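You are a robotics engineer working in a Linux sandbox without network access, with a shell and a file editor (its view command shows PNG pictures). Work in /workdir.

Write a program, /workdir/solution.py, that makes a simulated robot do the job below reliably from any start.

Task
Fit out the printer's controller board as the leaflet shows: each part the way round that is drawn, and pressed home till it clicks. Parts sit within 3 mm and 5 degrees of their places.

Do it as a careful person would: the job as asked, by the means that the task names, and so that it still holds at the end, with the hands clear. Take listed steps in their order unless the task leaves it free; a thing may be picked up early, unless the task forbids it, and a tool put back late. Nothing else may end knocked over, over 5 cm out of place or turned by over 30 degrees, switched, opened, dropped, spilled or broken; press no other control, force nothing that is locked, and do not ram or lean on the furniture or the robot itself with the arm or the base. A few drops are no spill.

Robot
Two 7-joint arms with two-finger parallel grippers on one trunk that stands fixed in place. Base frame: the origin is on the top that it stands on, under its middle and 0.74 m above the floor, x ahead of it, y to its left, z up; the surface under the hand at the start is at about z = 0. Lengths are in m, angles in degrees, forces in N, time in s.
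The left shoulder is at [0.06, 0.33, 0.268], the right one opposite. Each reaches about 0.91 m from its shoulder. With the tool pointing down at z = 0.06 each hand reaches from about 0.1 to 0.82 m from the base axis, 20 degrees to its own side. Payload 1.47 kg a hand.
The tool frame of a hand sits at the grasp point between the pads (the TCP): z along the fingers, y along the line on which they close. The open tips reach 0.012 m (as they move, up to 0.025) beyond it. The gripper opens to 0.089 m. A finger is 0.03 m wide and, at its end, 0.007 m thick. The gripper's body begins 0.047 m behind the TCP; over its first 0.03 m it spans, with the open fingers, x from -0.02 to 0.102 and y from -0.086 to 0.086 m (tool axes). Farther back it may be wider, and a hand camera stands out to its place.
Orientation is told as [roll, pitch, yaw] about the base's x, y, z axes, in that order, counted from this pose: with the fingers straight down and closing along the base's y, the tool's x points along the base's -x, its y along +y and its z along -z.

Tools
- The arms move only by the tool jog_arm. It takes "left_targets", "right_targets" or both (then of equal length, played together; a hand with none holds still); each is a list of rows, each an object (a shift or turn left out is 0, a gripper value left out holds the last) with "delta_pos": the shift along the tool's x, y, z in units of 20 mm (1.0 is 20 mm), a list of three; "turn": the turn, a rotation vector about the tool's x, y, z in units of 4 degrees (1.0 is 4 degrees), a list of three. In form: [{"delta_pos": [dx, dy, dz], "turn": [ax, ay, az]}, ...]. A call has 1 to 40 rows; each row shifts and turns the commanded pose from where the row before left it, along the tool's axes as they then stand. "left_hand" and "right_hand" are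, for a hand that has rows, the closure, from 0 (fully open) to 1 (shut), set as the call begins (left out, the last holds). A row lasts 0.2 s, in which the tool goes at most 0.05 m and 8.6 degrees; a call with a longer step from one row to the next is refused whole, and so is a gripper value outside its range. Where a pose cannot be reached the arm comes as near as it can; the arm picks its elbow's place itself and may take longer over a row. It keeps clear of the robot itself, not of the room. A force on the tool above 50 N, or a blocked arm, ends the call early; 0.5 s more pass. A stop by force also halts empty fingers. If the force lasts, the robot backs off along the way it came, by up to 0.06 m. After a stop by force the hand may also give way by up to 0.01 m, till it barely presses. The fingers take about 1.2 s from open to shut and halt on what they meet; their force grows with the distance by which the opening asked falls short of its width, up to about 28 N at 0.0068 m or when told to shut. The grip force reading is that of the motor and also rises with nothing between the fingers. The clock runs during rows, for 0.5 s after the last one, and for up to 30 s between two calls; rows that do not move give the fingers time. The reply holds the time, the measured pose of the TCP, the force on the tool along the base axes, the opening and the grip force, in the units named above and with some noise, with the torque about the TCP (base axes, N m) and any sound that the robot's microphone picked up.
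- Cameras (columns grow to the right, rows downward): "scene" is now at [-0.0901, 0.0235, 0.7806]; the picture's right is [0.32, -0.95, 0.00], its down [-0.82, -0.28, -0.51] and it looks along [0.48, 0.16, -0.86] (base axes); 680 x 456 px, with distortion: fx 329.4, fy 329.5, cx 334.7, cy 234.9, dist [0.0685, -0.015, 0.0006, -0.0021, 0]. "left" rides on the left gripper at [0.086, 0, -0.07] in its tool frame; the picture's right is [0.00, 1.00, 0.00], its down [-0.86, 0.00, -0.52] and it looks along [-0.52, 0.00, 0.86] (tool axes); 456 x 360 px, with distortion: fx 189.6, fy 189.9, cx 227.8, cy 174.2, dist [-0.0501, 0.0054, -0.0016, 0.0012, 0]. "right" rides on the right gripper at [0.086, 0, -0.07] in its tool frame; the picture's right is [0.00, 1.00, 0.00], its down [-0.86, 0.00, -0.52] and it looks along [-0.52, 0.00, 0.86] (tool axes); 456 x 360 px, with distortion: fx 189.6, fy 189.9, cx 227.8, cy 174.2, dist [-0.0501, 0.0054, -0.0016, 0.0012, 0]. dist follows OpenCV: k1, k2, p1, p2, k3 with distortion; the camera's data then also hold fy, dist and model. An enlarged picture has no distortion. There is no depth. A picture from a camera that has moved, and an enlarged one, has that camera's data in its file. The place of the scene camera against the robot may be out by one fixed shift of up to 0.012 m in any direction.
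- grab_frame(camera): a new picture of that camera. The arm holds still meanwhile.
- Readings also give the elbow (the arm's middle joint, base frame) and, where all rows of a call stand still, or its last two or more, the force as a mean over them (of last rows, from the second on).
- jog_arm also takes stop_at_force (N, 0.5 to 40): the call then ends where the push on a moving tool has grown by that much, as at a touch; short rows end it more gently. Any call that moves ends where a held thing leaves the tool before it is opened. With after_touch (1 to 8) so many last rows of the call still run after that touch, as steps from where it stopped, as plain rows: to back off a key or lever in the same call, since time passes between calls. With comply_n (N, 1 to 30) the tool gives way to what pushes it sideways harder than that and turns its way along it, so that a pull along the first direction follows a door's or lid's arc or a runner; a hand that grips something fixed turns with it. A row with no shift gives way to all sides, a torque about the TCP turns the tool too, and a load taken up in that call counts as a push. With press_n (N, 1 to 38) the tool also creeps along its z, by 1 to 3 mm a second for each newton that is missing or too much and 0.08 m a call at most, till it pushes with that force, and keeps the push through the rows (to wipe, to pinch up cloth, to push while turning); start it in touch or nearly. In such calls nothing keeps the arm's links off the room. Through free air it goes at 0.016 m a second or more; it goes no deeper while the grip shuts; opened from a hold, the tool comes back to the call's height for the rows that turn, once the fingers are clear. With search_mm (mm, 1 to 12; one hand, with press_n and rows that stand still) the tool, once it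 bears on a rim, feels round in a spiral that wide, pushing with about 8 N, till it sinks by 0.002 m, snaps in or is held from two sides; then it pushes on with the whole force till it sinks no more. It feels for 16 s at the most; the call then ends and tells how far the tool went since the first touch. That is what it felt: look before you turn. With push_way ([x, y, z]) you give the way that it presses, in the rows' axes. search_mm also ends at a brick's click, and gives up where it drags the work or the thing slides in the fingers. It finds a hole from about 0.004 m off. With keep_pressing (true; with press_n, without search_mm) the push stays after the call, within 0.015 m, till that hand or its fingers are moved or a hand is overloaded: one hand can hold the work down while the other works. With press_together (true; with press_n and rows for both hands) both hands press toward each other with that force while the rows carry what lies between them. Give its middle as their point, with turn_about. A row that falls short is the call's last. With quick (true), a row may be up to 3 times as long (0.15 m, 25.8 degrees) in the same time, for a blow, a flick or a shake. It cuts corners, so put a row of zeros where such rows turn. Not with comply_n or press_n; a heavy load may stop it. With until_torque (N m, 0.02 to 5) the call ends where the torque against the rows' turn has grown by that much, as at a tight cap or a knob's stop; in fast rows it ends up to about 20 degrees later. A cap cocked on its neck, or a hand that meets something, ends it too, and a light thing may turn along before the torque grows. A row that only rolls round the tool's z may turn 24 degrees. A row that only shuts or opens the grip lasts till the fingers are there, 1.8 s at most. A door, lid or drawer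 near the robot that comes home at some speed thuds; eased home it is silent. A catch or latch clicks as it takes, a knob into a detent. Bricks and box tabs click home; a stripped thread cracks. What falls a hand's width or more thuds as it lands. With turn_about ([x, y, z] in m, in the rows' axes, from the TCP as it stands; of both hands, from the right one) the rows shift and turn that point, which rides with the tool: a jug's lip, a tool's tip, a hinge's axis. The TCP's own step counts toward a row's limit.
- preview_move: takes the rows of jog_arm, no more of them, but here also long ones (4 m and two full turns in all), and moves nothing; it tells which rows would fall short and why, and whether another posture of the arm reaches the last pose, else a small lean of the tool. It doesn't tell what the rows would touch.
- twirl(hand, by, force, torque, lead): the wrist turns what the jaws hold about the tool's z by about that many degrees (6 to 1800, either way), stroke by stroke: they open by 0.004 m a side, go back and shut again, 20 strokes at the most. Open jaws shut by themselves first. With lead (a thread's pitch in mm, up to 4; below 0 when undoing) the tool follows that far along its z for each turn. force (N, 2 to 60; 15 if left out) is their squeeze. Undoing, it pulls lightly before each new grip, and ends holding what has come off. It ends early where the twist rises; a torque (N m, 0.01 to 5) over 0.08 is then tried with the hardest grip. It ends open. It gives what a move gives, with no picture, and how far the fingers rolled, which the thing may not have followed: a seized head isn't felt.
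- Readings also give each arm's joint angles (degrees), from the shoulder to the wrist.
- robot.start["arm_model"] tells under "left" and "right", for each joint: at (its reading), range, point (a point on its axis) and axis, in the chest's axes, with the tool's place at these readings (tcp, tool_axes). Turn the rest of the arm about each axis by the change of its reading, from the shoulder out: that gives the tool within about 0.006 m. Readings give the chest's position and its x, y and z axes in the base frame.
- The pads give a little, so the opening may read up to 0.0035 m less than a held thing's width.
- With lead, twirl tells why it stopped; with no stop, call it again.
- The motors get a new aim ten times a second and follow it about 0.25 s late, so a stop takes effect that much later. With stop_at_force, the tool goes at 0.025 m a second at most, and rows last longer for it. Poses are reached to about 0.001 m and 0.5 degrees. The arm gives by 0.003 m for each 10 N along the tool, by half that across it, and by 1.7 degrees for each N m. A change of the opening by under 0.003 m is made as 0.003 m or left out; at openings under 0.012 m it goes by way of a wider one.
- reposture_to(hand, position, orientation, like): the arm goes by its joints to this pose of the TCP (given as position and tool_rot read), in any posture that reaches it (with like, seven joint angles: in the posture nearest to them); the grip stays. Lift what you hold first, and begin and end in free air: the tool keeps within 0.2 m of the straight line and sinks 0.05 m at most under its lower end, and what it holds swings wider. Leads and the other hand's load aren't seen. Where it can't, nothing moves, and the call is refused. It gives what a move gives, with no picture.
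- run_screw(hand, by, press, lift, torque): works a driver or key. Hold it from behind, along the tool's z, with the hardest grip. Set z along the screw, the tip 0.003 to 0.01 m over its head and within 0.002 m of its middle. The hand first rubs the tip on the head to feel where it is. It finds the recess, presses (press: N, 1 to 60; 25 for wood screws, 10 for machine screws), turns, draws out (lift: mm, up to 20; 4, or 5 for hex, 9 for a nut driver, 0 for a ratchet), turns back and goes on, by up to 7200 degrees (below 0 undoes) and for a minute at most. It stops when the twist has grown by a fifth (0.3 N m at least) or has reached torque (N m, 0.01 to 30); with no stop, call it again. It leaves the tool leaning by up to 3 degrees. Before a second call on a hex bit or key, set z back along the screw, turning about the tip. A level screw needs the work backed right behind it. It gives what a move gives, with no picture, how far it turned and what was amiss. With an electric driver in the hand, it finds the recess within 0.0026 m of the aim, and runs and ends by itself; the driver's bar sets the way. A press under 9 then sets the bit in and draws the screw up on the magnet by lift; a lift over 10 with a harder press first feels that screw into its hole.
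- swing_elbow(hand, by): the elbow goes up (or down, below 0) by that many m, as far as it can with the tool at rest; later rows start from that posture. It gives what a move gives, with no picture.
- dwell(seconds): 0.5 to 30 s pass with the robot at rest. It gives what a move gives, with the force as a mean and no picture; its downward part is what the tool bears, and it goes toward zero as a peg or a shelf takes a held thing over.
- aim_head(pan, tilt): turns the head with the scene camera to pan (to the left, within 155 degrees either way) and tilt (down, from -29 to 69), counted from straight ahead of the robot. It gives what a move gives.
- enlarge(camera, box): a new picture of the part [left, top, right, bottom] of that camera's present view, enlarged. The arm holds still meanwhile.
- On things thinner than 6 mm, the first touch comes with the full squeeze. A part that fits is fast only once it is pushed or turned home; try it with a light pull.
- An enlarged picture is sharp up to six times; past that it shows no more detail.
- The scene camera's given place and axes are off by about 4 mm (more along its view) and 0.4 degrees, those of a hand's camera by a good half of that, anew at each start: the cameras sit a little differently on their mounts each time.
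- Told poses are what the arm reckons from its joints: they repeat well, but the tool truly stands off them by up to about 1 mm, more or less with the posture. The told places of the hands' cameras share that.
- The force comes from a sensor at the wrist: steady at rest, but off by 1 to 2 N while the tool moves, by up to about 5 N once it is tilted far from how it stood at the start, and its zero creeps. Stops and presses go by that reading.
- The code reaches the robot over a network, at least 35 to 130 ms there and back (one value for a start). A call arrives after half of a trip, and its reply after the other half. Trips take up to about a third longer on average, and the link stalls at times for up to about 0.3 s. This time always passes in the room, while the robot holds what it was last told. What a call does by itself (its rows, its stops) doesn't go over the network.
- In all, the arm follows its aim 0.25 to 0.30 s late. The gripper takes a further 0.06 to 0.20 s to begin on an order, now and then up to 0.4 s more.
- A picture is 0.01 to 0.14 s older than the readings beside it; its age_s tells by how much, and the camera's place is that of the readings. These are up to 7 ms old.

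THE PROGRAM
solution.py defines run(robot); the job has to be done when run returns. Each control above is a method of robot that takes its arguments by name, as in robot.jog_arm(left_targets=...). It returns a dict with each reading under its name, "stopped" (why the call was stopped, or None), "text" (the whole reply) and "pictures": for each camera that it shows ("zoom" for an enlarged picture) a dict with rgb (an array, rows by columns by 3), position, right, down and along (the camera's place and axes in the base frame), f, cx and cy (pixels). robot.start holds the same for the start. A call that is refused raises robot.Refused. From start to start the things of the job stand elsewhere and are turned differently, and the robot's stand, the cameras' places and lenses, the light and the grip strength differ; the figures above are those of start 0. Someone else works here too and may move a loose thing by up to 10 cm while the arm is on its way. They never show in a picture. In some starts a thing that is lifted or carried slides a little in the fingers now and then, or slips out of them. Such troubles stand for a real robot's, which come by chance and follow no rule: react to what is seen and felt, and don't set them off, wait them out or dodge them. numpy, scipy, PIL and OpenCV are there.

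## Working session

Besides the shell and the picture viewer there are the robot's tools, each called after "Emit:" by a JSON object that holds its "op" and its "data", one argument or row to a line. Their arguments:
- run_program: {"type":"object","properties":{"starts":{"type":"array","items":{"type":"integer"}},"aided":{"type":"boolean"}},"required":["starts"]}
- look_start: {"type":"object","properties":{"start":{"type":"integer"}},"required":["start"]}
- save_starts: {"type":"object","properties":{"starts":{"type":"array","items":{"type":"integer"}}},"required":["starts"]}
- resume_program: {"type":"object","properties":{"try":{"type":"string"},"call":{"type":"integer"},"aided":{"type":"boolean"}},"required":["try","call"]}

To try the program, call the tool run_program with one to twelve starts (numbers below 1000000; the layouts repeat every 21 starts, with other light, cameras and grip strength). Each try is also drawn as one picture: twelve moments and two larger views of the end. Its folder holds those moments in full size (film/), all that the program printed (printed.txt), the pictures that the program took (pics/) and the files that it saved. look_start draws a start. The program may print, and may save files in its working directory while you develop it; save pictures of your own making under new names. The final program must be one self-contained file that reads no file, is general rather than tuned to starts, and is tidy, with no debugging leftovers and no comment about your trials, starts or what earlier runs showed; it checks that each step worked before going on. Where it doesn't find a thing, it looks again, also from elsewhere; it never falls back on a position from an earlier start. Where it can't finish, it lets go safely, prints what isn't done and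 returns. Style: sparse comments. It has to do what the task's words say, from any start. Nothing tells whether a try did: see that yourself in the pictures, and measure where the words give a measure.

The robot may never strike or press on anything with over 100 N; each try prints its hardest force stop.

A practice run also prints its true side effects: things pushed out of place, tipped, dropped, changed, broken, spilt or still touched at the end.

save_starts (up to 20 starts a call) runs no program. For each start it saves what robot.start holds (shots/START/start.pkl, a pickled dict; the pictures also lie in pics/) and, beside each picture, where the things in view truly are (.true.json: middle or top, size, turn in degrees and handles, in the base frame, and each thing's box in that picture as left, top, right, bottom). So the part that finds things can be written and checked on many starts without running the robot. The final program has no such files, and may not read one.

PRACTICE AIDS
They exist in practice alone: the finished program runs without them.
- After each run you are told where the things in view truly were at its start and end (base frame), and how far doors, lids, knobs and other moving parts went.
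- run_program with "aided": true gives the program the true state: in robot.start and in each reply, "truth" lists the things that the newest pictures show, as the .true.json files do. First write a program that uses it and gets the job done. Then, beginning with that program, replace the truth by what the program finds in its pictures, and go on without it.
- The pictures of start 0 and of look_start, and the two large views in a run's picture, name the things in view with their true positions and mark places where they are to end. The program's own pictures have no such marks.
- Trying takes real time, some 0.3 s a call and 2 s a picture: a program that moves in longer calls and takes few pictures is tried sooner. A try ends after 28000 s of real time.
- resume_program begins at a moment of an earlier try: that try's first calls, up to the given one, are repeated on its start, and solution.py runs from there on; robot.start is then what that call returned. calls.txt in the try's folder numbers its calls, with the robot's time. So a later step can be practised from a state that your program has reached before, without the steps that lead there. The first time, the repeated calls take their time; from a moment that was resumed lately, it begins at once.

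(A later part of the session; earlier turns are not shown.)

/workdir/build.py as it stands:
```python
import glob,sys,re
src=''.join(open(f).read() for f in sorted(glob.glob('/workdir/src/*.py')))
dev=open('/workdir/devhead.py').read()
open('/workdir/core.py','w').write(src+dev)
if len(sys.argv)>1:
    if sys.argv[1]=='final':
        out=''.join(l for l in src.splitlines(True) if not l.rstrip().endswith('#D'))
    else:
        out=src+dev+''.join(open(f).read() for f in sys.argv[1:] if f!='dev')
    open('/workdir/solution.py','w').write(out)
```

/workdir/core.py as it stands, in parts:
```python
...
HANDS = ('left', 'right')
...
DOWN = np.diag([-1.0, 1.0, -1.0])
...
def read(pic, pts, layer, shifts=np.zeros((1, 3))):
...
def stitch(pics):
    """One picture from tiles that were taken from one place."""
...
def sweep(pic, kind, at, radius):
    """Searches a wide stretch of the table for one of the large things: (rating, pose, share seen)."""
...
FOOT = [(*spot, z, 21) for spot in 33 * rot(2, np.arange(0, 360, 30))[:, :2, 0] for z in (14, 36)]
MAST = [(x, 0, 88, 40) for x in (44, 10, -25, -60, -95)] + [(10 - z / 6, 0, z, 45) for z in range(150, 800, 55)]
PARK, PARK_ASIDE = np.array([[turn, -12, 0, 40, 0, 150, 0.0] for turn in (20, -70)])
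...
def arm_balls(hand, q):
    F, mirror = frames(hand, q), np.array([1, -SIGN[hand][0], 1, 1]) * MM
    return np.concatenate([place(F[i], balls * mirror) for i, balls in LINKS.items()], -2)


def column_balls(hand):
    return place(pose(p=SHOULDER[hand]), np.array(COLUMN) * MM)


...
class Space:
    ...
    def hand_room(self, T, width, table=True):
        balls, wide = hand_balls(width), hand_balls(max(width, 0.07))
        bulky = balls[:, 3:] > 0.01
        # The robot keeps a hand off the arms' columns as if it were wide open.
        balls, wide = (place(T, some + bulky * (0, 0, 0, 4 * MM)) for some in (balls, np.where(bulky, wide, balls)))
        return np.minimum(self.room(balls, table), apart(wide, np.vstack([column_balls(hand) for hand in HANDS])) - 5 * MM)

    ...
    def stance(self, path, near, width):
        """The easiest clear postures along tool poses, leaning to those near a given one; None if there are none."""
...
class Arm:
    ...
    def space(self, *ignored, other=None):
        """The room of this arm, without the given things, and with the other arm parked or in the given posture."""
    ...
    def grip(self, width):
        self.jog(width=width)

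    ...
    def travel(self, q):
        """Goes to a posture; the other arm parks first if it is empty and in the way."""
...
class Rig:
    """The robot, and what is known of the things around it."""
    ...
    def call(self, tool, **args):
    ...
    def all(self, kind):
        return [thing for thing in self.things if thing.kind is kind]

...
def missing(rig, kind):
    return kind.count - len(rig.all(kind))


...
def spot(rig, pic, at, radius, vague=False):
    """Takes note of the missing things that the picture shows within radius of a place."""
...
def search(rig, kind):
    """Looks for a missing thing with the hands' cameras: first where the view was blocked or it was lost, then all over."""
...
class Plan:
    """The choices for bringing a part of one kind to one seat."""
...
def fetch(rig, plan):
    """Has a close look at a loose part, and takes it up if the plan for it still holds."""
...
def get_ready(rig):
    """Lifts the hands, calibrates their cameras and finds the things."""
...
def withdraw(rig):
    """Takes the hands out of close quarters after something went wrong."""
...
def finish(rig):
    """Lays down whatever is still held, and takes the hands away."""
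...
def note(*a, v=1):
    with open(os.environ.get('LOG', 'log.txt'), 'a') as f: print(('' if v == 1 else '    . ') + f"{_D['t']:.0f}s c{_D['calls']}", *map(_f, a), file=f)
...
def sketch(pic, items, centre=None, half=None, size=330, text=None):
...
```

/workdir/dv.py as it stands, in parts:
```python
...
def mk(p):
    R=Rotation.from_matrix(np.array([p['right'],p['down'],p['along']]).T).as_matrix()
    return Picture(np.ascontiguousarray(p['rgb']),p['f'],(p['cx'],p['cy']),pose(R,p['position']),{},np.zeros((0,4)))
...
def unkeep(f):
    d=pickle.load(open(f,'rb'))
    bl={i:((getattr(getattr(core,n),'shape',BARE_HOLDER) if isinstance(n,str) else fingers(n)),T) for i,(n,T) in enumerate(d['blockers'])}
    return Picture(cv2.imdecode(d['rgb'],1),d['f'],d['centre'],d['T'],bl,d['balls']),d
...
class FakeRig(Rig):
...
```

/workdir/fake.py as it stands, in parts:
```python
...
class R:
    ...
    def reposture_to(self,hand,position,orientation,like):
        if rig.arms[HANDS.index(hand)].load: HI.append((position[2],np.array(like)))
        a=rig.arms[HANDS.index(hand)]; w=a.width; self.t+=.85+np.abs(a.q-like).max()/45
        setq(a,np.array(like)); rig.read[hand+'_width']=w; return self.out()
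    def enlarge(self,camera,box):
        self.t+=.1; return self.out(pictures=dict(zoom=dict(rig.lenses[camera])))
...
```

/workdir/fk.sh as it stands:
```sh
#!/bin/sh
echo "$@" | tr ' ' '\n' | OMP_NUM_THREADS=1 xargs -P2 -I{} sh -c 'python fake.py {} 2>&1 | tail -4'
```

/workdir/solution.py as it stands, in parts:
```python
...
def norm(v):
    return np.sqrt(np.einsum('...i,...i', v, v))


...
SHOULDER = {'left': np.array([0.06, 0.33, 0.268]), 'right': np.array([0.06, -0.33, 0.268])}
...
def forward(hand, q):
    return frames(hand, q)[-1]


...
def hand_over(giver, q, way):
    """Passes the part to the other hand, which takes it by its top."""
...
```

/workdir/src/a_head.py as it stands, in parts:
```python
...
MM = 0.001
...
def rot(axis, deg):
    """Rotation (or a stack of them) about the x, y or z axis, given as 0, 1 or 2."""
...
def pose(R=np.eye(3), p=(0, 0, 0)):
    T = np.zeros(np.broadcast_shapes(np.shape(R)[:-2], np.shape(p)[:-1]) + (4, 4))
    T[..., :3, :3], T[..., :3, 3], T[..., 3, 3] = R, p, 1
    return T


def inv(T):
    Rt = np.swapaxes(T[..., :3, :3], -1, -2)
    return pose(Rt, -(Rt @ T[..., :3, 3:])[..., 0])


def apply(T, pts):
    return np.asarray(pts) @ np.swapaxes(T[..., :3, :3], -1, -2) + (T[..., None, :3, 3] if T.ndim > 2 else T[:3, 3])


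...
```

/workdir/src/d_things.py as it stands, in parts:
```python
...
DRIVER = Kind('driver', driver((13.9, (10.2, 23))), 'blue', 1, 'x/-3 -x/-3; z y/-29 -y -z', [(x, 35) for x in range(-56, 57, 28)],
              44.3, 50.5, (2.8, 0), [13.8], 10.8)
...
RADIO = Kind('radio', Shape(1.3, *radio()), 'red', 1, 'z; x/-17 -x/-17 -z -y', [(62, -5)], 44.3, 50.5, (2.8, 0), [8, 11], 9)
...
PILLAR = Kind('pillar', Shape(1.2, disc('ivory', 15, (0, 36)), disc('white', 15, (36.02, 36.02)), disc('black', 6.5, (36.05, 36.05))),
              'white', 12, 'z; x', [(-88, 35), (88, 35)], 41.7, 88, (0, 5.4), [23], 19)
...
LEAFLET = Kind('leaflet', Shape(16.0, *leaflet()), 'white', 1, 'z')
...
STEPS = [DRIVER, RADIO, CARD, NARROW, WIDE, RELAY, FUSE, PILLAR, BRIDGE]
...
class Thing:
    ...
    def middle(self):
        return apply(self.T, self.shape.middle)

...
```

View /workdir/start0/pics/000_scene.png

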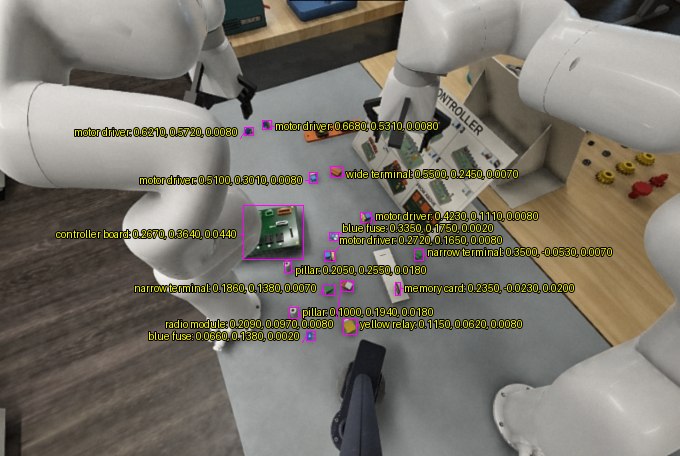

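```bash
cd /workdir; cat > t95.py <<'E'
from dv import *
def load(f):
    d=json.load(open(f)); d['rgb']=cv2.imread(f[:-5]+'.png')[...,::-1]; return mk(d)
fs=sorted(glob.glob('runs/036_start100/pics/*_zoom.json'))
pics=[load(f) for f in fs[:26]]
for f,p in zip(fs,pics): print(os.path.basename(f),np.round(p.eye,3),np.round(p.T[:3,2],2),p.f)
pic=stitch(pics[4:13])
pic.balls=np.vstack([np.array(FOOT+MAST[:3])*MM*(1,1,1,.7)]+[b for h in HANDS for b in (column_balls(h),arm_balls(h,PARK))])
mark,T,_=sweep(pic,LEAFLET,np.array([0.4,0.05,0]),0.65)
print(mark,T.round(3))
G=T@inv(LEAFLET.usual[0])
print('leaflet corners',apply(T,[[-0.213,0,0],[0.213,0,0],[-0.213,0.3,0],[0.213,0.3,0]]).round(3))
print('driver in leaflet ground frame',apply(inv(G),[0.471,-0.062,0.011]).round(3))
pickle.dump(T,open('tmp/leaf16.pkl','wb'))
cv2.imwrite('tmp/o.jpg',core.sketch(pic,[(LEAFLET.shape,T)],None,0.5,900))
E
OMP_NUM_THREADS=1 python t95.py; OMP_NUM_THREADS=1 python -c "
import pickle
for s in range(20): print(s,[n for n,T in pickle.load(open(f'tmp/world{s}.pkl','rb'))].count('leaflet'),end='; ')"; grep -h "sweep leaflet" runs/03[45]*/log.txt | cut -c1-100
```

```text
003_zoom.json [0.272 0.532 0.471] [ 0.52  0.   -0.86] 358.4
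006_zoom.json [0.272 0.532 0.47 ] [ 0.52  0.   -0.86] 581.0
008_zoom.json [0.301 0.058 0.47 ] [ 0.52  0.   -0.86] 355.6
011_zoom.json [0.301 0.058 0.47 ] [ 0.52  0.   -0.86] 580.7
016_zoom.json [-0.083  0.014  0.785] [ 0.55  0.1  -0.83] 871.0
017_zoom.json [-0.083  0.014  0.785] [ 0.55  0.1  -0.83] 856.7
018_zoom.json [-0.083  0.014  0.785] [ 0.55  0.1  -0.83] 864.8
019_zoom.json [-0.083  0.014  0.785] [ 0.55  0.1  -0.83] 855.1
020_zoom.json [-0.083  0.014  0.785] [ 0.55  0.1  -0.83] 849.8
021_zoom.json [-0.083  0.014  0.785] [ 0.55  0.1  -0.83] 854.5
022_zoom.json [-0.083  0.014  0.785] [ 0.55  0.1  -0.83] 871.0
023_zoom.json [-0.083  0.014  0.785] [ 0.55  0.1  -0.83] 855.9
024_zoom.json [-0.083  0.014  0.785] [ 0.55  0.1  -0.83] 864.8
028_zoom.json [0.548 0.247 0.202] [-0.48 -0.19 -0.86] 447.5
032_zoom.json [0.57  0.256 0.119] [-0.48 -0.19 -0.86] 942.8
037_zoom.json [0.57  0.256 0.198] [-0.48 -0.19 -0.86] 814.3
048_zoom.json [ 0.268 -0.041  0.236] [ 0.28 -0.07 -0.96] 806.3
053_zoom.json [0.289 0.128 0.12 ] [ 0.06 -0.99  0.13] 1131.9
055_zoom.json [0.302 0.078 0.097] [ 0.06 -0.99  0.14] 1009.8
061_zoom.json [0.306 0.064 0.09 ] [ 0.05 -0.99  0.14] 909.6
073_zoom.json [ 0.384 -0.02   0.32 ] [-0.22 -0.08 -0.97] 470.7
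074_zoom.json [ 0.384 -0.02   0.32 ] [-0.22 -0.08 -0.97] 484.3
075_zoom.json [ 0.384 -0.02   0.32 ] [-0.22 -0.08 -0.97] 512.5
076_zoom.json [ 0.384 -0.02   0.32 ] [-0.22 -0.08 -0.97] 533.3
077_zoom.json [ 0.384 -0.02   0.32 ] [-0.22 -0.08 -0.97] 476.3
078_zoom.json [ 0.384 -0.02   0.32 ] [-0.22 -0.08 -0.97] 488.8
1.2839084059864794 [[-0.703  0.356 -0.616  0.475]
 [-0.711 -0.35   0.61   0.118]
 [ 0.001  0.866  0.499  0.002]
 [ 0.     0.     0.     1.   ]]
leaflet corners [[ 0.625  0.27   0.001]
 [ 0.325 -0.033  0.002]
 [ 0.731  0.165  0.261]
 [ 0.432 -0.138  0.262]]
driver in leaflet ground frame [0.131 0.049 0.011]
0 1; 1 1; 2 1; 3 1; 4 1; 5 1; 6 1; 7 1; 8 1; 9 1; 10 0; 11 1; 12 1; 13 1; 14 1; 15 0; 16 0; 17 0; 18 1; 19 1; 19s c21 sweep leaflet 1.35 [545.5 79.8 1.8]
18s c21 sweep leaflet 1.41 [497.9 30.9 1.5]
21s c22 sweep leaflet 1.33 [634.3 196.5 1.4]
20s c21 sweep leaflet 1.44 [561.0 185.8 1.5]
19s c21 sweep leaflet 1.53 [525.6 78.3 1.7]
20s c21 sweep leaflet 1.39 [512.7 56.3 1.7]
20s c21 sweep leaflet 1.46 [490.8 121.1 1.6]
20s c21 sweep leaflet 1.51 [519.6 81.4 2.0]
20s c21 sweep leaflet 1.57 [515.5 96.0 2.0]
20s c21 sweep leaflet 1.35 [548.6 90.8 1.5]
20s c21 sweep leaflet 1.46 [542.3 86.3 1.4]
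19s c21 sweep leaflet 1.42 [531.3 84.2 1.8]
19s c21 sweep leaflet 1.35 [491.2 33.6 1.5]
20s c21 sweep leaflet 1.49 [525.2 75.0 1.9]
20s c21 sweep leaflet 1.38 [624.6 183.3 1.5]
20s c21 sweep leaflet 1.37 [547.1 187.8 1.5]
20s c21 sweep leaflet 1.53 [513.7 74.3 2.0]
19s c21 sweep leaflet 1.51 [508.3 55.7 1.9]
19s c21 sweep leaflet 1.41 [488.6 117.8 1.5]
19s c21 sweep leaflet 1.39 [526.0 74.4 2.0]
18s c21 sweep leaflet 1.49 [510.5 100.1 1.3]
19s c21 sweep leaflet 1.53 [550.3 87.8 1.9]
```

View /workdir/tmp/o.jpg

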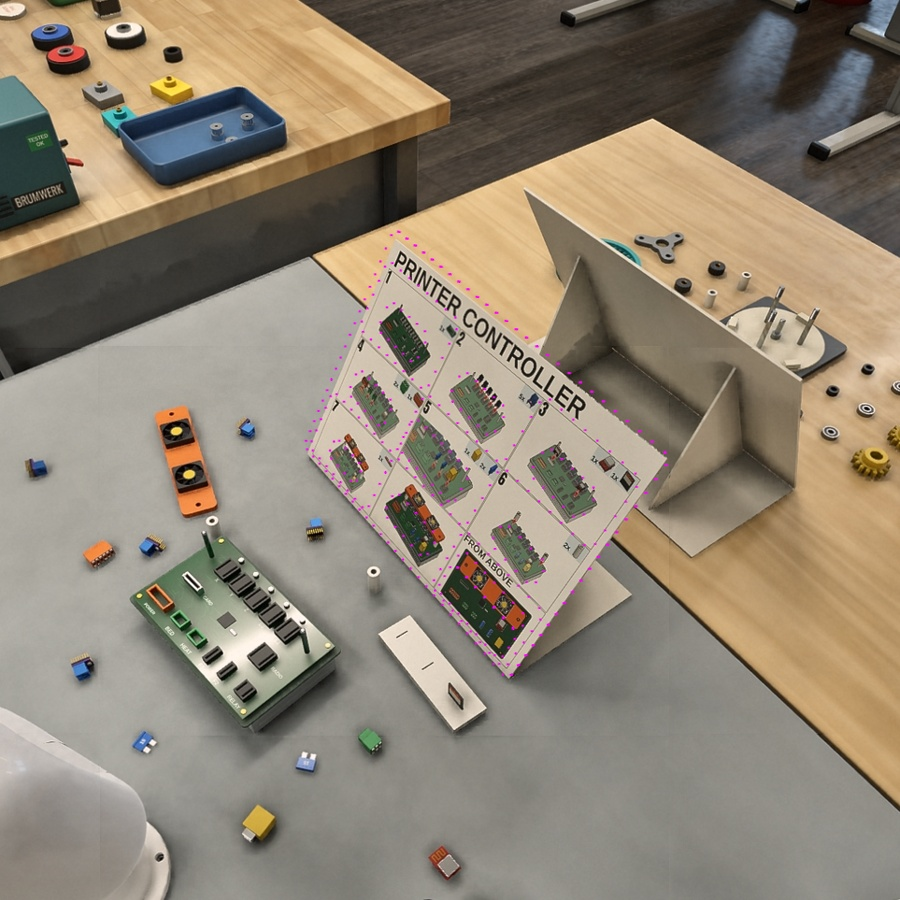

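```bash
cd /workdir; cat > t96.py <<'E'
import re,glob,numpy as np
def vec(s): return np.array([float(x) for x in s.split()])
for f in sorted(glob.glob('runs/03[0-5]_*/log.txt')):
    L=open(f).read().splitlines()
    for i,l in enumerate(L):
        m=re.search(r'TROUBLE the (.*) slipped out',l)
        if not m: continue
        kind=m[1]
        reps=[x for x in L[max(0,i-6):i] if ' rep ' in x]
        last=re.findall(r'\[([^\]]*)\]',reps[-1])[-1] if reps else ''
        at=found=None
        for x in L[i+1:]:
            a=re.search(r' search %s \[([^\]]*)\]'%kind,x)
            if a and at is None: at=vec(a[1])
            w=re.search(r' way %s \[([^\]]*)\]'%kind,x)
            if w: found=vec(w[1])
            if ' shut ' in x or ' rake ' in x: break
        if at is not None and found is not None: print(f[5:17],kind[:8].ljust(8),'at',at[:2],'found',found,'d %.0f'%np.hypot(*(found-at)[:2]),'lastrep',last, '|', L[i-2][6:60] if 0 else '')
E
python t96.py
```

```text
031_start10/ card     at [220.9  40.7] found [222.3  42.1  18.2] d 2 lastrep 219.4 45.1 152.7 | 
031_start19/ card     at [ 356.6 -104.7] found [ 237.7 -282.1    1.1] d 214 lastrep 340.3 -80.6 163.1 | 
031_start19/ card     at [181.9 -94. ] found [ 175.3 -132.2    1.1] d 39 lastrep 301.2 -109.5 162.9 | 
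031_start19/ card     at [ 280.3 -126.2] found [ 416.8 -226.4    1.1] d 169 lastrep  | 
031_start19/ card     at [362.3 -10.1] found [ 330.2 -207.2    1.1] d 200 lastrep 331.9 -29.8 631.2 | 
032_start0/l driver   at [546.8 383. ] found [619.7 203.7   9.4] d 194 lastrep  | 
032_start1/l driver   at [821.6  94.4] found [895.2  93.9   7.5] d 74 lastrep 758.9 84.9 123.1 | 
032_start1/l radio    at [526.8  10.3] found [ 420.1 -137.     7.6] d 182 lastrep 527.8 13.4 156.5 | 
032_start1/l fuse     at [389.6  60.5] found [386.1  14.9   2.2] d 46 lastrep 395.8 57.5 138.3 | 
032_start11/ card     at [415.3 352.2] found [ 82.9 -24.7   1.1] d 503 lastrep  | 
032_start13/ driver   at [460.2 297.2] found [590.1 308.8   7.5] d 130 lastrep 453.3 162.7 158.6 | 
032_start13/ radio    at [383.9 291.6] found [305.2 148.4   7.6] d 163 lastrep  | 
032_start2/l driver   at [530.2 -57.8] found [540.5 -78.8   7.5] d 23 lastrep 514.9 -26.7 132.3 | 
032_start2/l fuse     at [420.   89.7] found [381.4 112.7   2.2] d 45 lastrep  | 
032_start3/l fan brid at [390.5 248.8] found [420.5 191.7   8.9] d 65 lastrep 602.9 307.3 207.2 | 
032_start4/l fuse     at [413.6 -57.3] found [443.5   3.    2.2] d 67 lastrep  | 
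032_start7/l card     at [409.6 292.1] found [415.5 286.1  80.3] d 8 lastrep 424.7 254.3 175.0 | 
032_start7/l fuse     at [480.6 190.5] found [387.4 145.1   2.2] d 104 lastrep  | 
032_start9/l fuse     at [ 426.8 -119. ] found [ 397.2 -103.2    2.2] d 34 lastrep  | 
032_start9/l fuse     at [139.9 -69. ] found [270.7 -45.5   2.2] d 133 lastrep 217.3 -272.8 660.3 | 
032_start9/l fan brid at [ 199.7 -145.4] found [ 181.1 -140.9   65.6] d 19 lastrep 217.3 -272.8 660.3 | 
034_start31/ card     at [221.2  41.2] found [223.4  40.   18.3] d 3 lastrep 219.8 46.1 152.4 | 
034_start31/ card     at [ 385.3 -157. ] found [ 373.6 -163.8    1.1] d 14 lastrep  | 
034_start31/ fuse     at [364. 313.] found [209.8 267.2   2.2] d 161 lastrep  | 
034_start32/ card     at [425.  427.2] found [432.3 418.6  46.4] d 11 lastrep 342.7 390.6 189.9 | 
034_start35/ fuse     at [282.7 -14.6] found [274.1 -49.7   2.2] d 36 lastrep 157.8 -105.4 163.2 | 
034_start40/ card     at [322.9  -2.9] found [328.9  -9.3  22.8] d 9 lastrep 320.3 -0.9 152.8 | 
034_start40/ card     at [280.1 -40.4] found [ 115.1 -128.3    1.1] d 187 lastrep  | 
034_start40/ fuse     at [315.  295.6] found [233.7 245.9   2.2] d 95 lastrep  | 
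034_start40/ fuse     at [ 339.2 -185.6] found [ 298.3 -226.9    2.2] d 58 lastrep 207.7 77.2 202.1 | 
034_start40/ fuse     at [ 115.7 -142.9] found [350.9 306.8  62.1] d 507 lastrep 286.3 -166.6 537.1 | 
035_start42/ driver   at [346.9 259.1] found [218.1 185.6   7.5] d 148 lastrep 217.3 272.8 660.3 | 
035_start42/ radio    at [251.1 419.4] found [312.2 361.6  52.9] d 84 lastrep 487.0 326.1 274.1 | 
035_start42/ fuse     at [355.3  -3.2] found [297.6 -50.7   2.2] d 75 lastrep  | 
035_start42/ fan brid at [720.7 308.7] found [718.2 309.5   8.9] d 3 lastrep 716.7 309.3 130.6 | 
035_start42/ fan brid at [272.5 360.3] found [272.3 380.   72.5] d 20 lastrep  | 
035_start42/ fan brid at [552.4 168.6] found [545.1 261.7   8.9] d 93 lastrep 599.7 191.6 326.0 | 
035_start42/ fan brid at [237.2 348.2] found [251.2 356.9  71.8] d 16 lastrep 273.9 393.3 222.7 | 
035_start42/ fan brid at [336.2 394.5] found [403.4 248.7   8.9] d 161 lastrep  | 
035_start52/ card     at [222.4  42.4] found [221.5  42.7  18.6] d 1 lastrep 220.1 46.0 152.4 | 
035_start52/ pillar   at [444.8  -4.8] found [440.1  15.7   6.5] d 21 lastrep 452.1 14.9 252.1 | 
035_start52/ fan brid at [437.8 263.8] found [483.4 241.8  22.1] d 51 lastrep 433.3 269.5 185.3 | 
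035_start53/ fuse     at [266.4 275.6] found [231.8 338.5   2.2] d 72 lastrep  | 
035_start56/ driver   at [313.1 104.5] found [398.2 148.   11.5] d 96 lastrep 217.3 272.8 660.3 | 
035_start56/ narrow t at [317.   93.3] found [253.5  10.1   7.9] d 105 lastrep 217.3 272.8 660.3 | 
035_start61/ fuse     at [292.1  15.8] found [238.8  61.8   2.2] d 70 lastrep  | 
```

```bash
cd /workdir; for s in 101 102 103 104 105 106 107 108 109 110 111; do echo -n "$s dwell: "; grep -c dwell runs/036_start$s/calls.txt; done
```

```text
101 dwell: 0
102 dwell: 0
103 dwell: 0
104 dwell: 0
105 dwell: 2
106 dwell: 2
107 dwell: 0
108 dwell: 2
109 dwell: 2
110 dwell: 0
111 dwell: 0
```

```bash
cd /workdir; ls runs/036_start101/film; cat > t97.py <<'E'
import cv2,sys,glob,numpy as np
ims=[]
for d in sorted(glob.glob('runs/%s_start*'%sys.argv[1])):
    if d.endswith('start100'): continue
    im=cv2.imread(d+'/film.png')[600:1000,:640]
    m=((im[...,0]>200)&(im[...,2]>200)&(im[...,1]<90))
    ys,xs=np.nonzero(m); cx,cy=int(np.median(xs)),int(np.median(ys))
    f=sorted(glob.glob(d+'/film/*.png')+glob.glob(d+'/film/*.jpg'))
    big=cv2.imread([x for x in f if 'end' not in x][-1]); k=big.shape[0]/400; off=(640-big.shape[1]/k)/2
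    c=cv2.getRectSubPix(big,(int(130*k),int(120*k)),((cx-off)*k,cy*k))
    c=cv2.resize(c,(325,300),interpolation=cv2.INTER_CUBIC); cv2.putText(c,d[9:],(3,14),0,0.5,(0,255,255),1); ims.append(c)
while len(ims)%4: ims.append(ims[0]*0)
cv2.imwrite('tmp/o.jpg',np.vstack([np.hstack(ims[i:i+4]) for i in range(0,len(ims),4)]),[1,92])
E
python t97.py 036
```

```text
00_0s.png
01_63s.png
02_99s.png
03_145s.png
04_201s.png
05_283s.png
06_392s.png
07_544s.png
08_748s.png
09_878s.png
10_1029s.png
11_1143s.png
```

View /workdir/tmp/o.jpg

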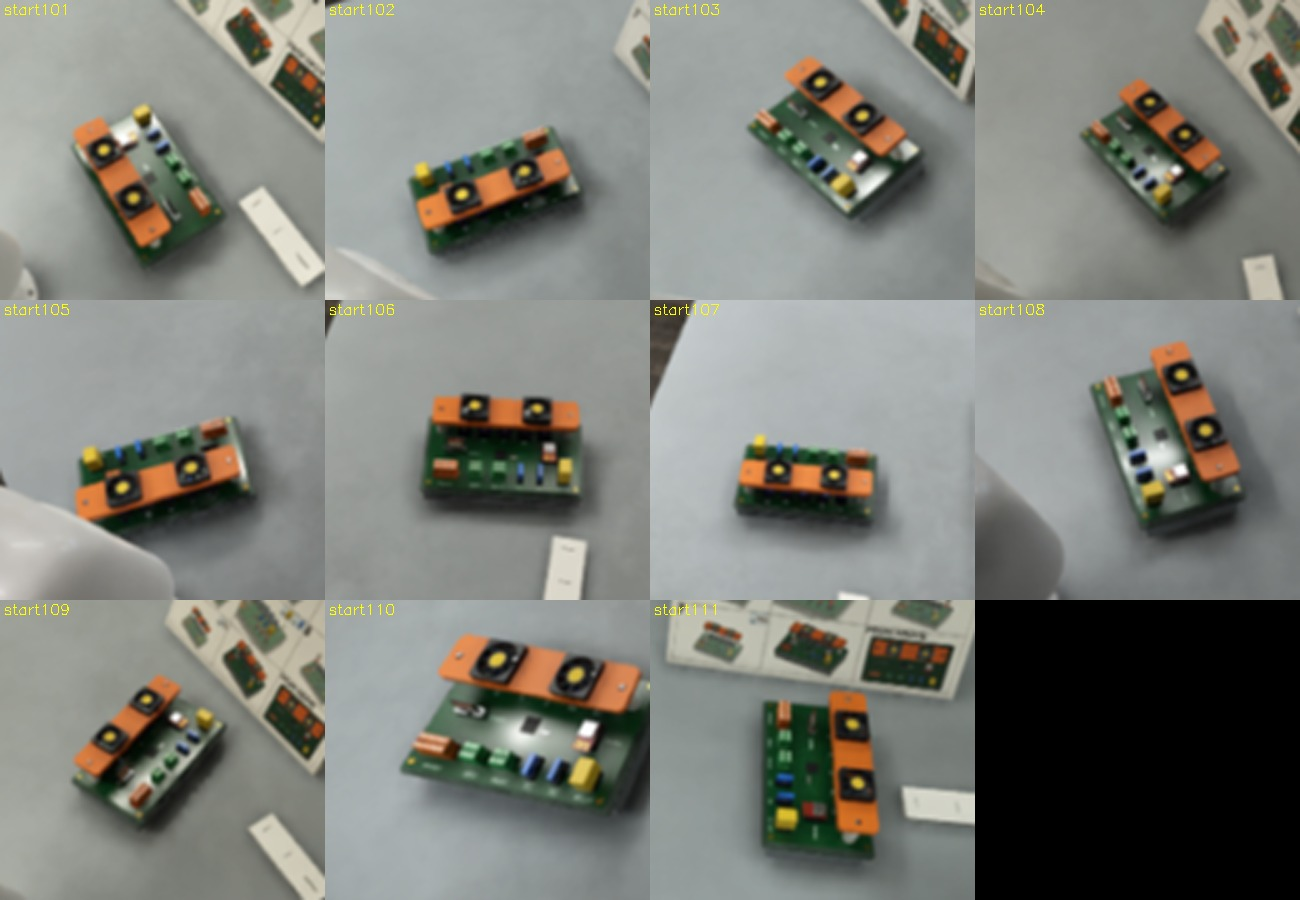

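```bash
cd /workdir; cat > x18.py <<'E'

def _run(robot):
    rig = Rig(robot)
    get_ready(rig)
    L = rig.all(LEAFLET)[0]
    for kind, u in ((RADIO, 0.0), (DRIVER, 0.12), (PILLAR, -0.05)):
        for _ in range(6):
            if any(a.load for a in rig.arms): break
            try: fetch(rig, Plan(rig, kind, kind.seats[0]))
            except Trouble as e: note('T', e); withdraw(rig)
        arm = next(a for a in rig.arms if a.load)
        done = False
        for up in (0.13, 0.16, 0.2):
            for yaw in range(0, 360, 30):
                T = pose(rot(2, yaw) @ DOWN, apply(L.T, (u, 0.07, 0)) + up * Z)
                sp = arm.space()
                qs = sp.stance([T], arm.q, 0.04) if sp.hand_room(T, 0.05) > 0.02 else None
                if qs is not None and not done:
                    arm.travel(qs[0]); thing = arm.load
                    print(kind.name, 'let go at', thing.middle.round(3), 'leaflet frame', apply(inv(L.T @ inv(LEAFLET.usual[0])), thing.middle).round(3))
                    rig.things.remove(thing); arm.grip(0.05); rig.call('dwell', seconds=2); done = True
    print('leaflet ground frame', (L.T @ inv(LEAFLET.usual[0])).round(3).tolist())
    finish(rig)
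E
python build.py x18.py
```

```text
(no output)
```

Emit:
{"op": "run_program", "data": {
  "starts": [16],
  "aided": true
}}

```text
start 16: the program ran to its end; ended at 118 s after 61 calls; force stops 0; side effects: none; picture: runs/037_start16/film.png
truly, at the start (base frame, m): controller board middle [0.34, 0.281, 0.044], turned -127.0 degrees; pillar middle [0.437, 0.139, 0.018], turned 162.0 degrees; pillar middle [0.477, 0.349, 0.018], turned -120.0 degrees; yellow relay middle [0.134, 0.198, 0.008], turned 156.0 degrees; motor driver middle [0.272, 0.439, 0.008], turned -143.0 degrees; motor driver middle [0.446, 0.422, 0.008], turned 159.0 degrees; wide terminal middle [0.425, 0.485, 0.007], turned -34.0 degrees; motor driver middle [0.545, 0.621, 0.008], turned -59.0 degrees; motor driver middle [0.663, 0.364, 0.008], turned -110.0 degrees; blue fuse middle [0.2, 0.341, 0.002], turned -111.0 degrees; blue fuse middle [0.21, 0.167, 0.002], turned -2.0 degrees; radio module middle [0.131, 0.01, 0.008], turned 140.0 degrees; motor driver middle [0.506, 0.23, 0.008], turned 22.0 degrees; narrow terminal middle [0.091, -0.034, 0.007], turned -143.0 degrees; narrow terminal middle [0.242, 0.106, 0.007], turned -36.0 degrees; memory card middle [0.301, 0.023, 0.02], turned -135.0 degrees
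truly, at the end (base frame, m): controller board middle [0.34, 0.281, 0.044], turned -127.0 degrees; pillar middle [0.416, 0.157, 0.007], turned -97.0 degrees; pillar middle [0.429, 0.268, 0.007], turned -122.0 degrees; yellow relay middle [0.134, 0.198, 0.008], turned 156.0 degrees; motor driver middle [0.272, 0.439, 0.008], turned -143.0 degrees; motor driver middle [0.446, 0.422, 0.008], turned 159.0 degrees; wide terminal middle [0.425, 0.485, 0.007], turned -34.0 degrees; motor driver middle [0.545, 0.621, 0.008], turned -59.0 degrees; motor driver middle [0.663, 0.364, 0.008], turned -110.0 degrees; blue fuse middle [0.2, 0.341, 0.002], turned -111.0 degrees; blue fuse middle [0.21, 0.167, 0.002], turned -2.0 degrees; radio module middle [0.385, 0.225, 0.009], turned -18.0 degrees; motor driver middle [0.257, 0.191, 0.008], turned 137.0 degrees; narrow terminal middle [0.091, -0.034, 0.007], turned -143.0 degrees; narrow terminal middle [0.242, 0.106, 0.007], turned -36.0 degrees; memory card middle [0.301, 0.023, 0.02], turned -135.0 degrees
radio let go at [0.513 0.101 0.164] leaflet frame [-0.    -0.042  0.164]
driver let go at [0.422 0.026 0.173] leaflet frame [ 0.115 -0.057  0.173]
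pillar let go at [0.551 0.132 0.163] leaflet frame [-0.05  -0.039  0.163]
leaflet ground frame [[-0.696, 0.718, -0.0, 0.544], [-0.718, -0.696, 0.0, 0.069], [0.0, 0.0, 1.0, -0.0], [0.0, 0.0, 0.0, 1.0]]
```

```bash
cd /workdir; cp tmp/solution_036.py solution.py; python build.py; cat > t98.py <<'E'
from dv import *
for s,r in ((10,52),(15,57),(16,58),(17,59)):
    w=pickle.load(open(f'tmp/world{s}.pkl','rb'))
    if any(n=='leaflet' for n,T in w): continue
    pic=unkeep(sorted(glob.glob(f'runs/035_start{r}/k*_overview.pkl'))[0])[0]
    mark,T,_=sweep(pic,LEAFLET,np.array([0.4,0.05,0]),0.65); print(s,mark)
    w.append(('leaflet',T)); pickle.dump(w,open(f'tmp/world{s}.pkl','wb'))
E
OMP_NUM_THREADS=1 python t98.py
python - <<'E'
s=open('fake.py').read()
s=s.replace("""        a=rig.arms[HANDS.index(hand)]; w=a.width; self.t+=.85""","""        a=rig.arms[HANDS.index(hand)]
        if a.load: PATH.append((forward(hand,np.linspace(a.q,like,8))[:,:3,3],.5+np.abs(a.q-like).max()/45))
        w=a.width; self.t+=.85""")
s=s.replace("HI=[]","HI=[]; PATH=[]; MEET=[]\nho=core.hand_over\ndef hand_over(g,q,way): MEET.append(forward(g.hand,q)[:3,3]); ho(g,q,way)\ncore.hand_over=hand_over\nW0=[(t.kind.name,t.T) for t in rig.things]")
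s+="""
G=rig.all(LEAFLET)[0].T@inv(LEAFLET.usual[0]); g=np.random.default_rng(1)
D=g.gamma(2,.045,600)[:,None]*rot(2,g.uniform(0,360,600))[:,:,0]
def lost(p):
    a=apply(inv(G),p); b=apply(inv(G),p+D)
    f=np.clip((-.075-a[1])/(b[:,1]-a[1]),-1,2); ux=a[0]+f*(b[:,0]-a[0])
    blocked=(a[1]<-.075)&(f>0)&(f<1)&(abs(ux)<.213)
    if abs(a[0])<.213 and -.075<a[1]<.075: return 0.,0.
    leaf=~blocked&(abs(b[:,0])<.215)&(b[:,1]>-.075)
    e=(p+D)[:,:2]; feet=min(1,1)*np.min([norm(e-c[:2]) for c in (*SHOULDER.values(),np.zeros(3))],0)<.075
    return leaf.mean(),feet.mean()
risk=np.array([np.mean([lost(p) for p in P],0)*w for P,w in PATH]).sum(0)/sum(w for _,w in PATH)
print(s,'RISK leaflet %.1f%% feet %.1f%% carry %.0fs'%(*(100*risk),sum(w for _,w in PATH)),'meet',np.median(MEET,0).round(2),'z>.16:',sum(m[2]>.17 for m in MEET),'of',len(MEET))
pickle.dump((W0,PATH,MEET),open(f'tmp/path{s}.pkl','wb'))
"""
open('fake.py','w').write(s)
E
time timeout 570 ./fk.sh 0 1 2 3 4 5 6 7 8 9 10 11 12 13 14 15 16 17 18 19 > tmp/fk_old.txt; grep RISK tmp/fk_old.txt | sort -n; grep -v RISK tmp/fk_old.txt | sed 's/ driv.* T / T /' | sort -n
```

```text
10 1.3809396730757904
15 1.5146500299134533
16 1.4076665030170201
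17 1.3914843141264057
Still running in the background as job /tmp/bash_jobs.1000/8d8f3a28807d (pid 7001).
```

```bash
sleep 20; cd /workdir; cat /tmp/bash_jobs.1000/8d8f3a28807d/stdout /tmp/bash_jobs.1000/8d8f3a28807d/stderr
```

```text
10 1.3809396730757904
15 1.5146500299134533
16 1.4076665030170201
17 1.3914843141264057
0 RISK leaflet 0.1% feet 0.4% carry 105s meet [0.42 0.07 0.14] z>.16: 0 of 11
1 RISK leaflet 0.0% feet 0.0% carry 82s meet [0.39 0.07 0.14] z>.16: 2 of 11
2 RISK leaflet 0.0% feet 0.1% carry 89s meet [0.42 0.07 0.14] z>.16: 0 of 11
3 RISK leaflet 0.2% feet 0.1% carry 82s meet [0.45 0.13 0.14] z>.16: 3 of 11
4 RISK leaflet 0.3% feet 0.1% carry 81s meet [0.42 0.09 0.13] z>.16: 0 of 11
5 RISK leaflet 0.0% feet 0.3% carry 74s meet [0.36 0.09 0.13] z>.16: 0 of 11
6 RISK leaflet 0.0% feet 0.4% carry 86s meet [ 0.42 -0.02  0.14] z>.16: 0 of 11
7 RISK leaflet 0.0% feet 0.1% carry 79s meet [0.39 0.04 0.14] z>.16: 2 of 11
8 RISK leaflet 0.4% feet 0.3% carry 75s meet [0.39 0.03 0.17] z>.16: 6 of 11
9 RISK leaflet 0.0% feet 1.4% carry 83s meet [ 0.39 -0.03  0.13] z>.16: 0 of 11
10 RISK leaflet 1.3% feet 0.0% carry 92s meet [ 0.39 -0.02  0.14] z>.16: 0 of 12
11 RISK leaflet 2.9% feet 0.1% carry 113s meet [ 0.33 -0.08  0.14] z>.16: 0 of 11
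12 RISK leaflet 1.9% feet 0.1% carry 107s meet [0.39 0.01 0.19] z>.16: 7 of 11
13 RISK leaflet 0.1% feet 0.1% carry 102s meet [0.39 0.01 0.14] z>.16: 0 of 11
14 RISK leaflet 0.0% feet 0.6% carry 82s meet [0.36 0.09 0.13] z>.16: 0 of 11
15 RISK leaflet 0.2% feet 0.2% carry 89s meet [ 0.33 -0.05  0.14] z>.16: 1 of 12
17 RISK leaflet 0.2% feet 0.6% carry 94s meet [0.35 0.07 0.13] z>.16: 0 of 12
18 RISK leaflet 0.5% feet 0.3% carry 104s meet [0.36 0.06 0.17] z>.16: 6 of 11
19 RISK leaflet 0.8% feet 0.2% carry 88s meet [0.3  0.1  0.14] z>.16: 1 of 11
0 T 853 lay 4 trouble 1 follow 3 zmax 0.30 bent 14
1 T 807 lay 6 trouble 0 follow 1 zmax 0.24 bent 0
2 T 795 lay 4 trouble 0 follow 0 zmax 0.24 bent 0
3 T 779 lay 2 trouble 0 follow 0 zmax 0.27 bent 1
4 T 759 lay 2 trouble 0 follow 0 zmax 0.22 bent 0
5 T 740 lay 0 trouble 0 follow 0 zmax 0.23 bent 0
6 T 789 lay 4 trouble 0 follow 0 zmax 0.22 bent 1
7 T 779 lay 3 trouble 0 follow 0 zmax 0.24 bent 0
8 T 750 lay 2 trouble 0 follow 0 zmax 0.25 bent 0
9 T 799 lay 1 trouble 4 follow 0 zmax 0.21 bent 2
10 T 778 lay 2 trouble 0 follow 0 zmax 0.32 bent 0
11 T 907 lay 7 trouble 0 follow 0 zmax 0.24 bent 1
12 T 862 lay 6 trouble 0 follow 0 zmax 0.23 bent 1
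13 T 838 lay 5 trouble 0 follow 0 zmax 0.23 bent 2
14 T 795 lay 2 trouble 0 follow 0 zmax 0.22 bent 0
15 T 822 lay 3 trouble 9 follow 0 zmax 0.26 bent 0
17 T 827 lay 2 trouble 2 follow 0 zmax 0.27 bent 3
18 T 815 lay 3 trouble 1 follow 0 zmax 0.68 bent 10
19 T 823 lay 4 trouble 0 follow 0 zmax 0.22 bent 0

real	9m30.006s
user	0m0.006s
sys	0m0.007s
```

```bash
cd /workdir; pkill -f fake.py; wc -l tmp/fake16.log; grep -v "rep [lr]" tmp/fake16.log | cut -c1-170 | tail -22; echo; grep -h TROUBLE tmp/fake15.log tmp/fake9.log tmp/fake17.log tmp/fake18.log tmp/fake0.log| cut -c1-150
```

```text
345 tmp/fake16.log
752s c497 == pillar 1 real 21
752s c497 TROUBLE there is no way to take up a pillar 
754s c499 TROUBLE there is no way to take up a pillar 
755s c500 TROUBLE there is no way to take up a pillar 
756s c501 TROUBLE there is no way to take up a pillar 
757s c502 TROUBLE there is no way to take up a pillar 
757s c503 TROUBLE there is no way to take up a pillar 
758s c504 TROUBLE there is no way to take up a pillar 
758s c504 TROUBLE there is no way to take up a pillar 
758s c504 TROUBLE the pillar has to be looked at anew 
758s c504 search pillar [360.0 -19.7 0.0] 36
762s c512 suspects pillar (0.2, [534, 228, 18]) (0.11, [392, 55, 6]) (0.1, [489, 143, 6]) (0.08, [102, -59, 6])
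770s c520 examine pillar 0.04 [518.4 228.3 14.5] up [0.9 -0.1 0.4] level None buried 0.00 gap 0.39 []
782s c530 examine pillar 0.06 [401.8 46.8 20.5] up [0.8 0.5 -0.3] level None buried 0.00 gap 2.91 []
794s c539 examine pillar 0.06 [512.0 124.2 11.2] up [0.9 -0.4 -0.2] level None buried 0.00 gap -1.00 []
    . 794s c539 find pillar 0.51 [534.4 227.5 18.0] 1 False
    . 794s c539 find pillar 0.49 [495.6 142.8 6.7] 1 False
    . 794s c539 find pillar 0.47 [490.3 143.3 6.5] 1 False
    . 794s c539 find pillar 0.42 [503.6 213.6 6.4] 1 False
    . 794s c539 find pillar 0.40 [500.1 187.9 6.1] 1 False
    . 794s c539 find pillar 0.37 [503.2 231.4 6.3] 1 False
794s c539 search pillar [440.0 -19.7 0.0] 8

279s c191 TROUBLE there is no way to take up a radio 
281s c193 TROUBLE there is no way to take up a radio 
282s c194 TROUBLE there is no way to take up a radio 
283s c195 TROUBLE there is no way to take up a radio 
283s c196 TROUBLE there is no way to take up a radio 
284s c197 TROUBLE there is no way to take up a radio 
285s c198 TROUBLE there is no way to take up a radio 
285s c198 TROUBLE there is no way to take up a radio 
285s c198 TROUBLE the radio has to be looked at anew 
211s c142 TROUBLE the driver can not be taken up from here 
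387s c259 TROUBLE there is no clear way for the arm 
389s c261 TROUBLE there is no clear way for the arm 
708s c472 TROUBLE there is no clear way for the arm 
740s c493 TROUBLE there is no clear way for the arm 
740s c493 TROUBLE there is no clear way for the arm 
386s c257 TROUBLE there is no way to take up a narrow terminal 
665s c444 TROUBLE a pose is out of reach 
```

```bash
cd /workdir; cat > t98.py <<'E'
from dv import *
for s,r in ((10,52),(15,57),(16,58),(17,59)):
    pic=unkeep(sorted(glob.glob(f'runs/035_start{r}/k*_overview.pkl'))[0])[0]
    rig=FakeRig(); spot(rig,pic,np.array([0.4,0.05,0]),0.65,vague=True)
    print(s,[(k.name,missing(rig,k)) for k in STEPS if missing(rig,k)])
    pickle.dump([(t.kind.name,t.T) for t in rig.things],open(f'tmp/world{s}.pkl','wb'))
g=np.random.default_rng(1)
D=g.gamma(2,.045,6000)[:,None]*rot(2,g.uniform(0,360,6000))[:,:,0]
def lost(a):
    b=a+D
    f=np.clip((-.075-a[1])/(b[:,1]-a[1]),-1,2); ux=a[0]+f*(b[:,0]-a[0])
    blocked=(a[1]<-.075)&(f>0)&(f<1)&(abs(ux)<.213)
    if abs(a[0])<.213 and -.075<a[1]<.075: return 0.
    return (~blocked&(abs(b[:,0])<.215)&(b[:,1]>-.075)).mean()
us=np.arange(.16,.5,.03); print('      ',' '.join('%4.2f'%u for u in us))
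for v in np.arange(0.1,-.3,-.03): print('%5.2f '%v,' '.join('%4.1f'%(100*lost(np.array([u,v,0]))) for u in us))
E
OMP_NUM_THREADS=1 timeout 500 python t98.py
```

```text
10 []
15 []
16 []
17 []
       0.16 0.19 0.22 0.25 0.28 0.31 0.34 0.37 0.40 0.43 0.46 0.49
 0.10  78.9 64.8 44.2 27.3 16.0  8.9  4.9  2.5  1.2  0.8  0.4  0.2
 0.07   0.0  0.0 43.6 26.7 15.6  8.7  4.7  2.5  1.2  0.8  0.4  0.2
 0.04   0.0  0.0 42.3 25.8 14.9  8.2  4.4  2.4  1.1  0.7  0.4  0.2
 0.01   0.0  0.0 40.0 24.1 13.8  7.5  4.0  2.2  1.0  0.6  0.3  0.2
-0.02   0.0  0.0 36.6 21.7 12.2  6.7  3.6  2.0  0.9  0.6  0.3  0.2
-0.05   0.0  0.0 30.1 17.7  9.9  5.3  3.0  1.6  0.9  0.6  0.3  0.1
-0.08   0.0  0.0 14.0 12.8  7.6  4.2  2.4  1.3  0.7  0.4  0.2  0.1
-0.11   0.0  0.0  1.7  5.3  4.4  2.6  1.7  1.0  0.6  0.4  0.2  0.1
-0.14   0.0  0.0  0.6  2.0  2.1  1.6  1.0  0.6  0.4  0.2  0.1  0.1
-0.17   0.0  0.0  0.2  0.9  0.9  0.8  0.5  0.4  0.2  0.1  0.1  0.1
-0.20   0.0  0.0  0.1  0.3  0.4  0.4  0.3  0.2  0.2  0.1  0.1  0.1
-0.23   0.0  0.0  0.1  0.1  0.2  0.2  0.1  0.1  0.1  0.0  0.1  0.1
-0.26   0.0  0.0  0.0  0.0  0.1  0.1  0.1  0.1  0.1  0.0  0.0  0.0
-0.29   0.0  0.0  0.0  0.0  0.0  0.0  0.0  0.1  0.0  0.0  0.0  0.0
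```

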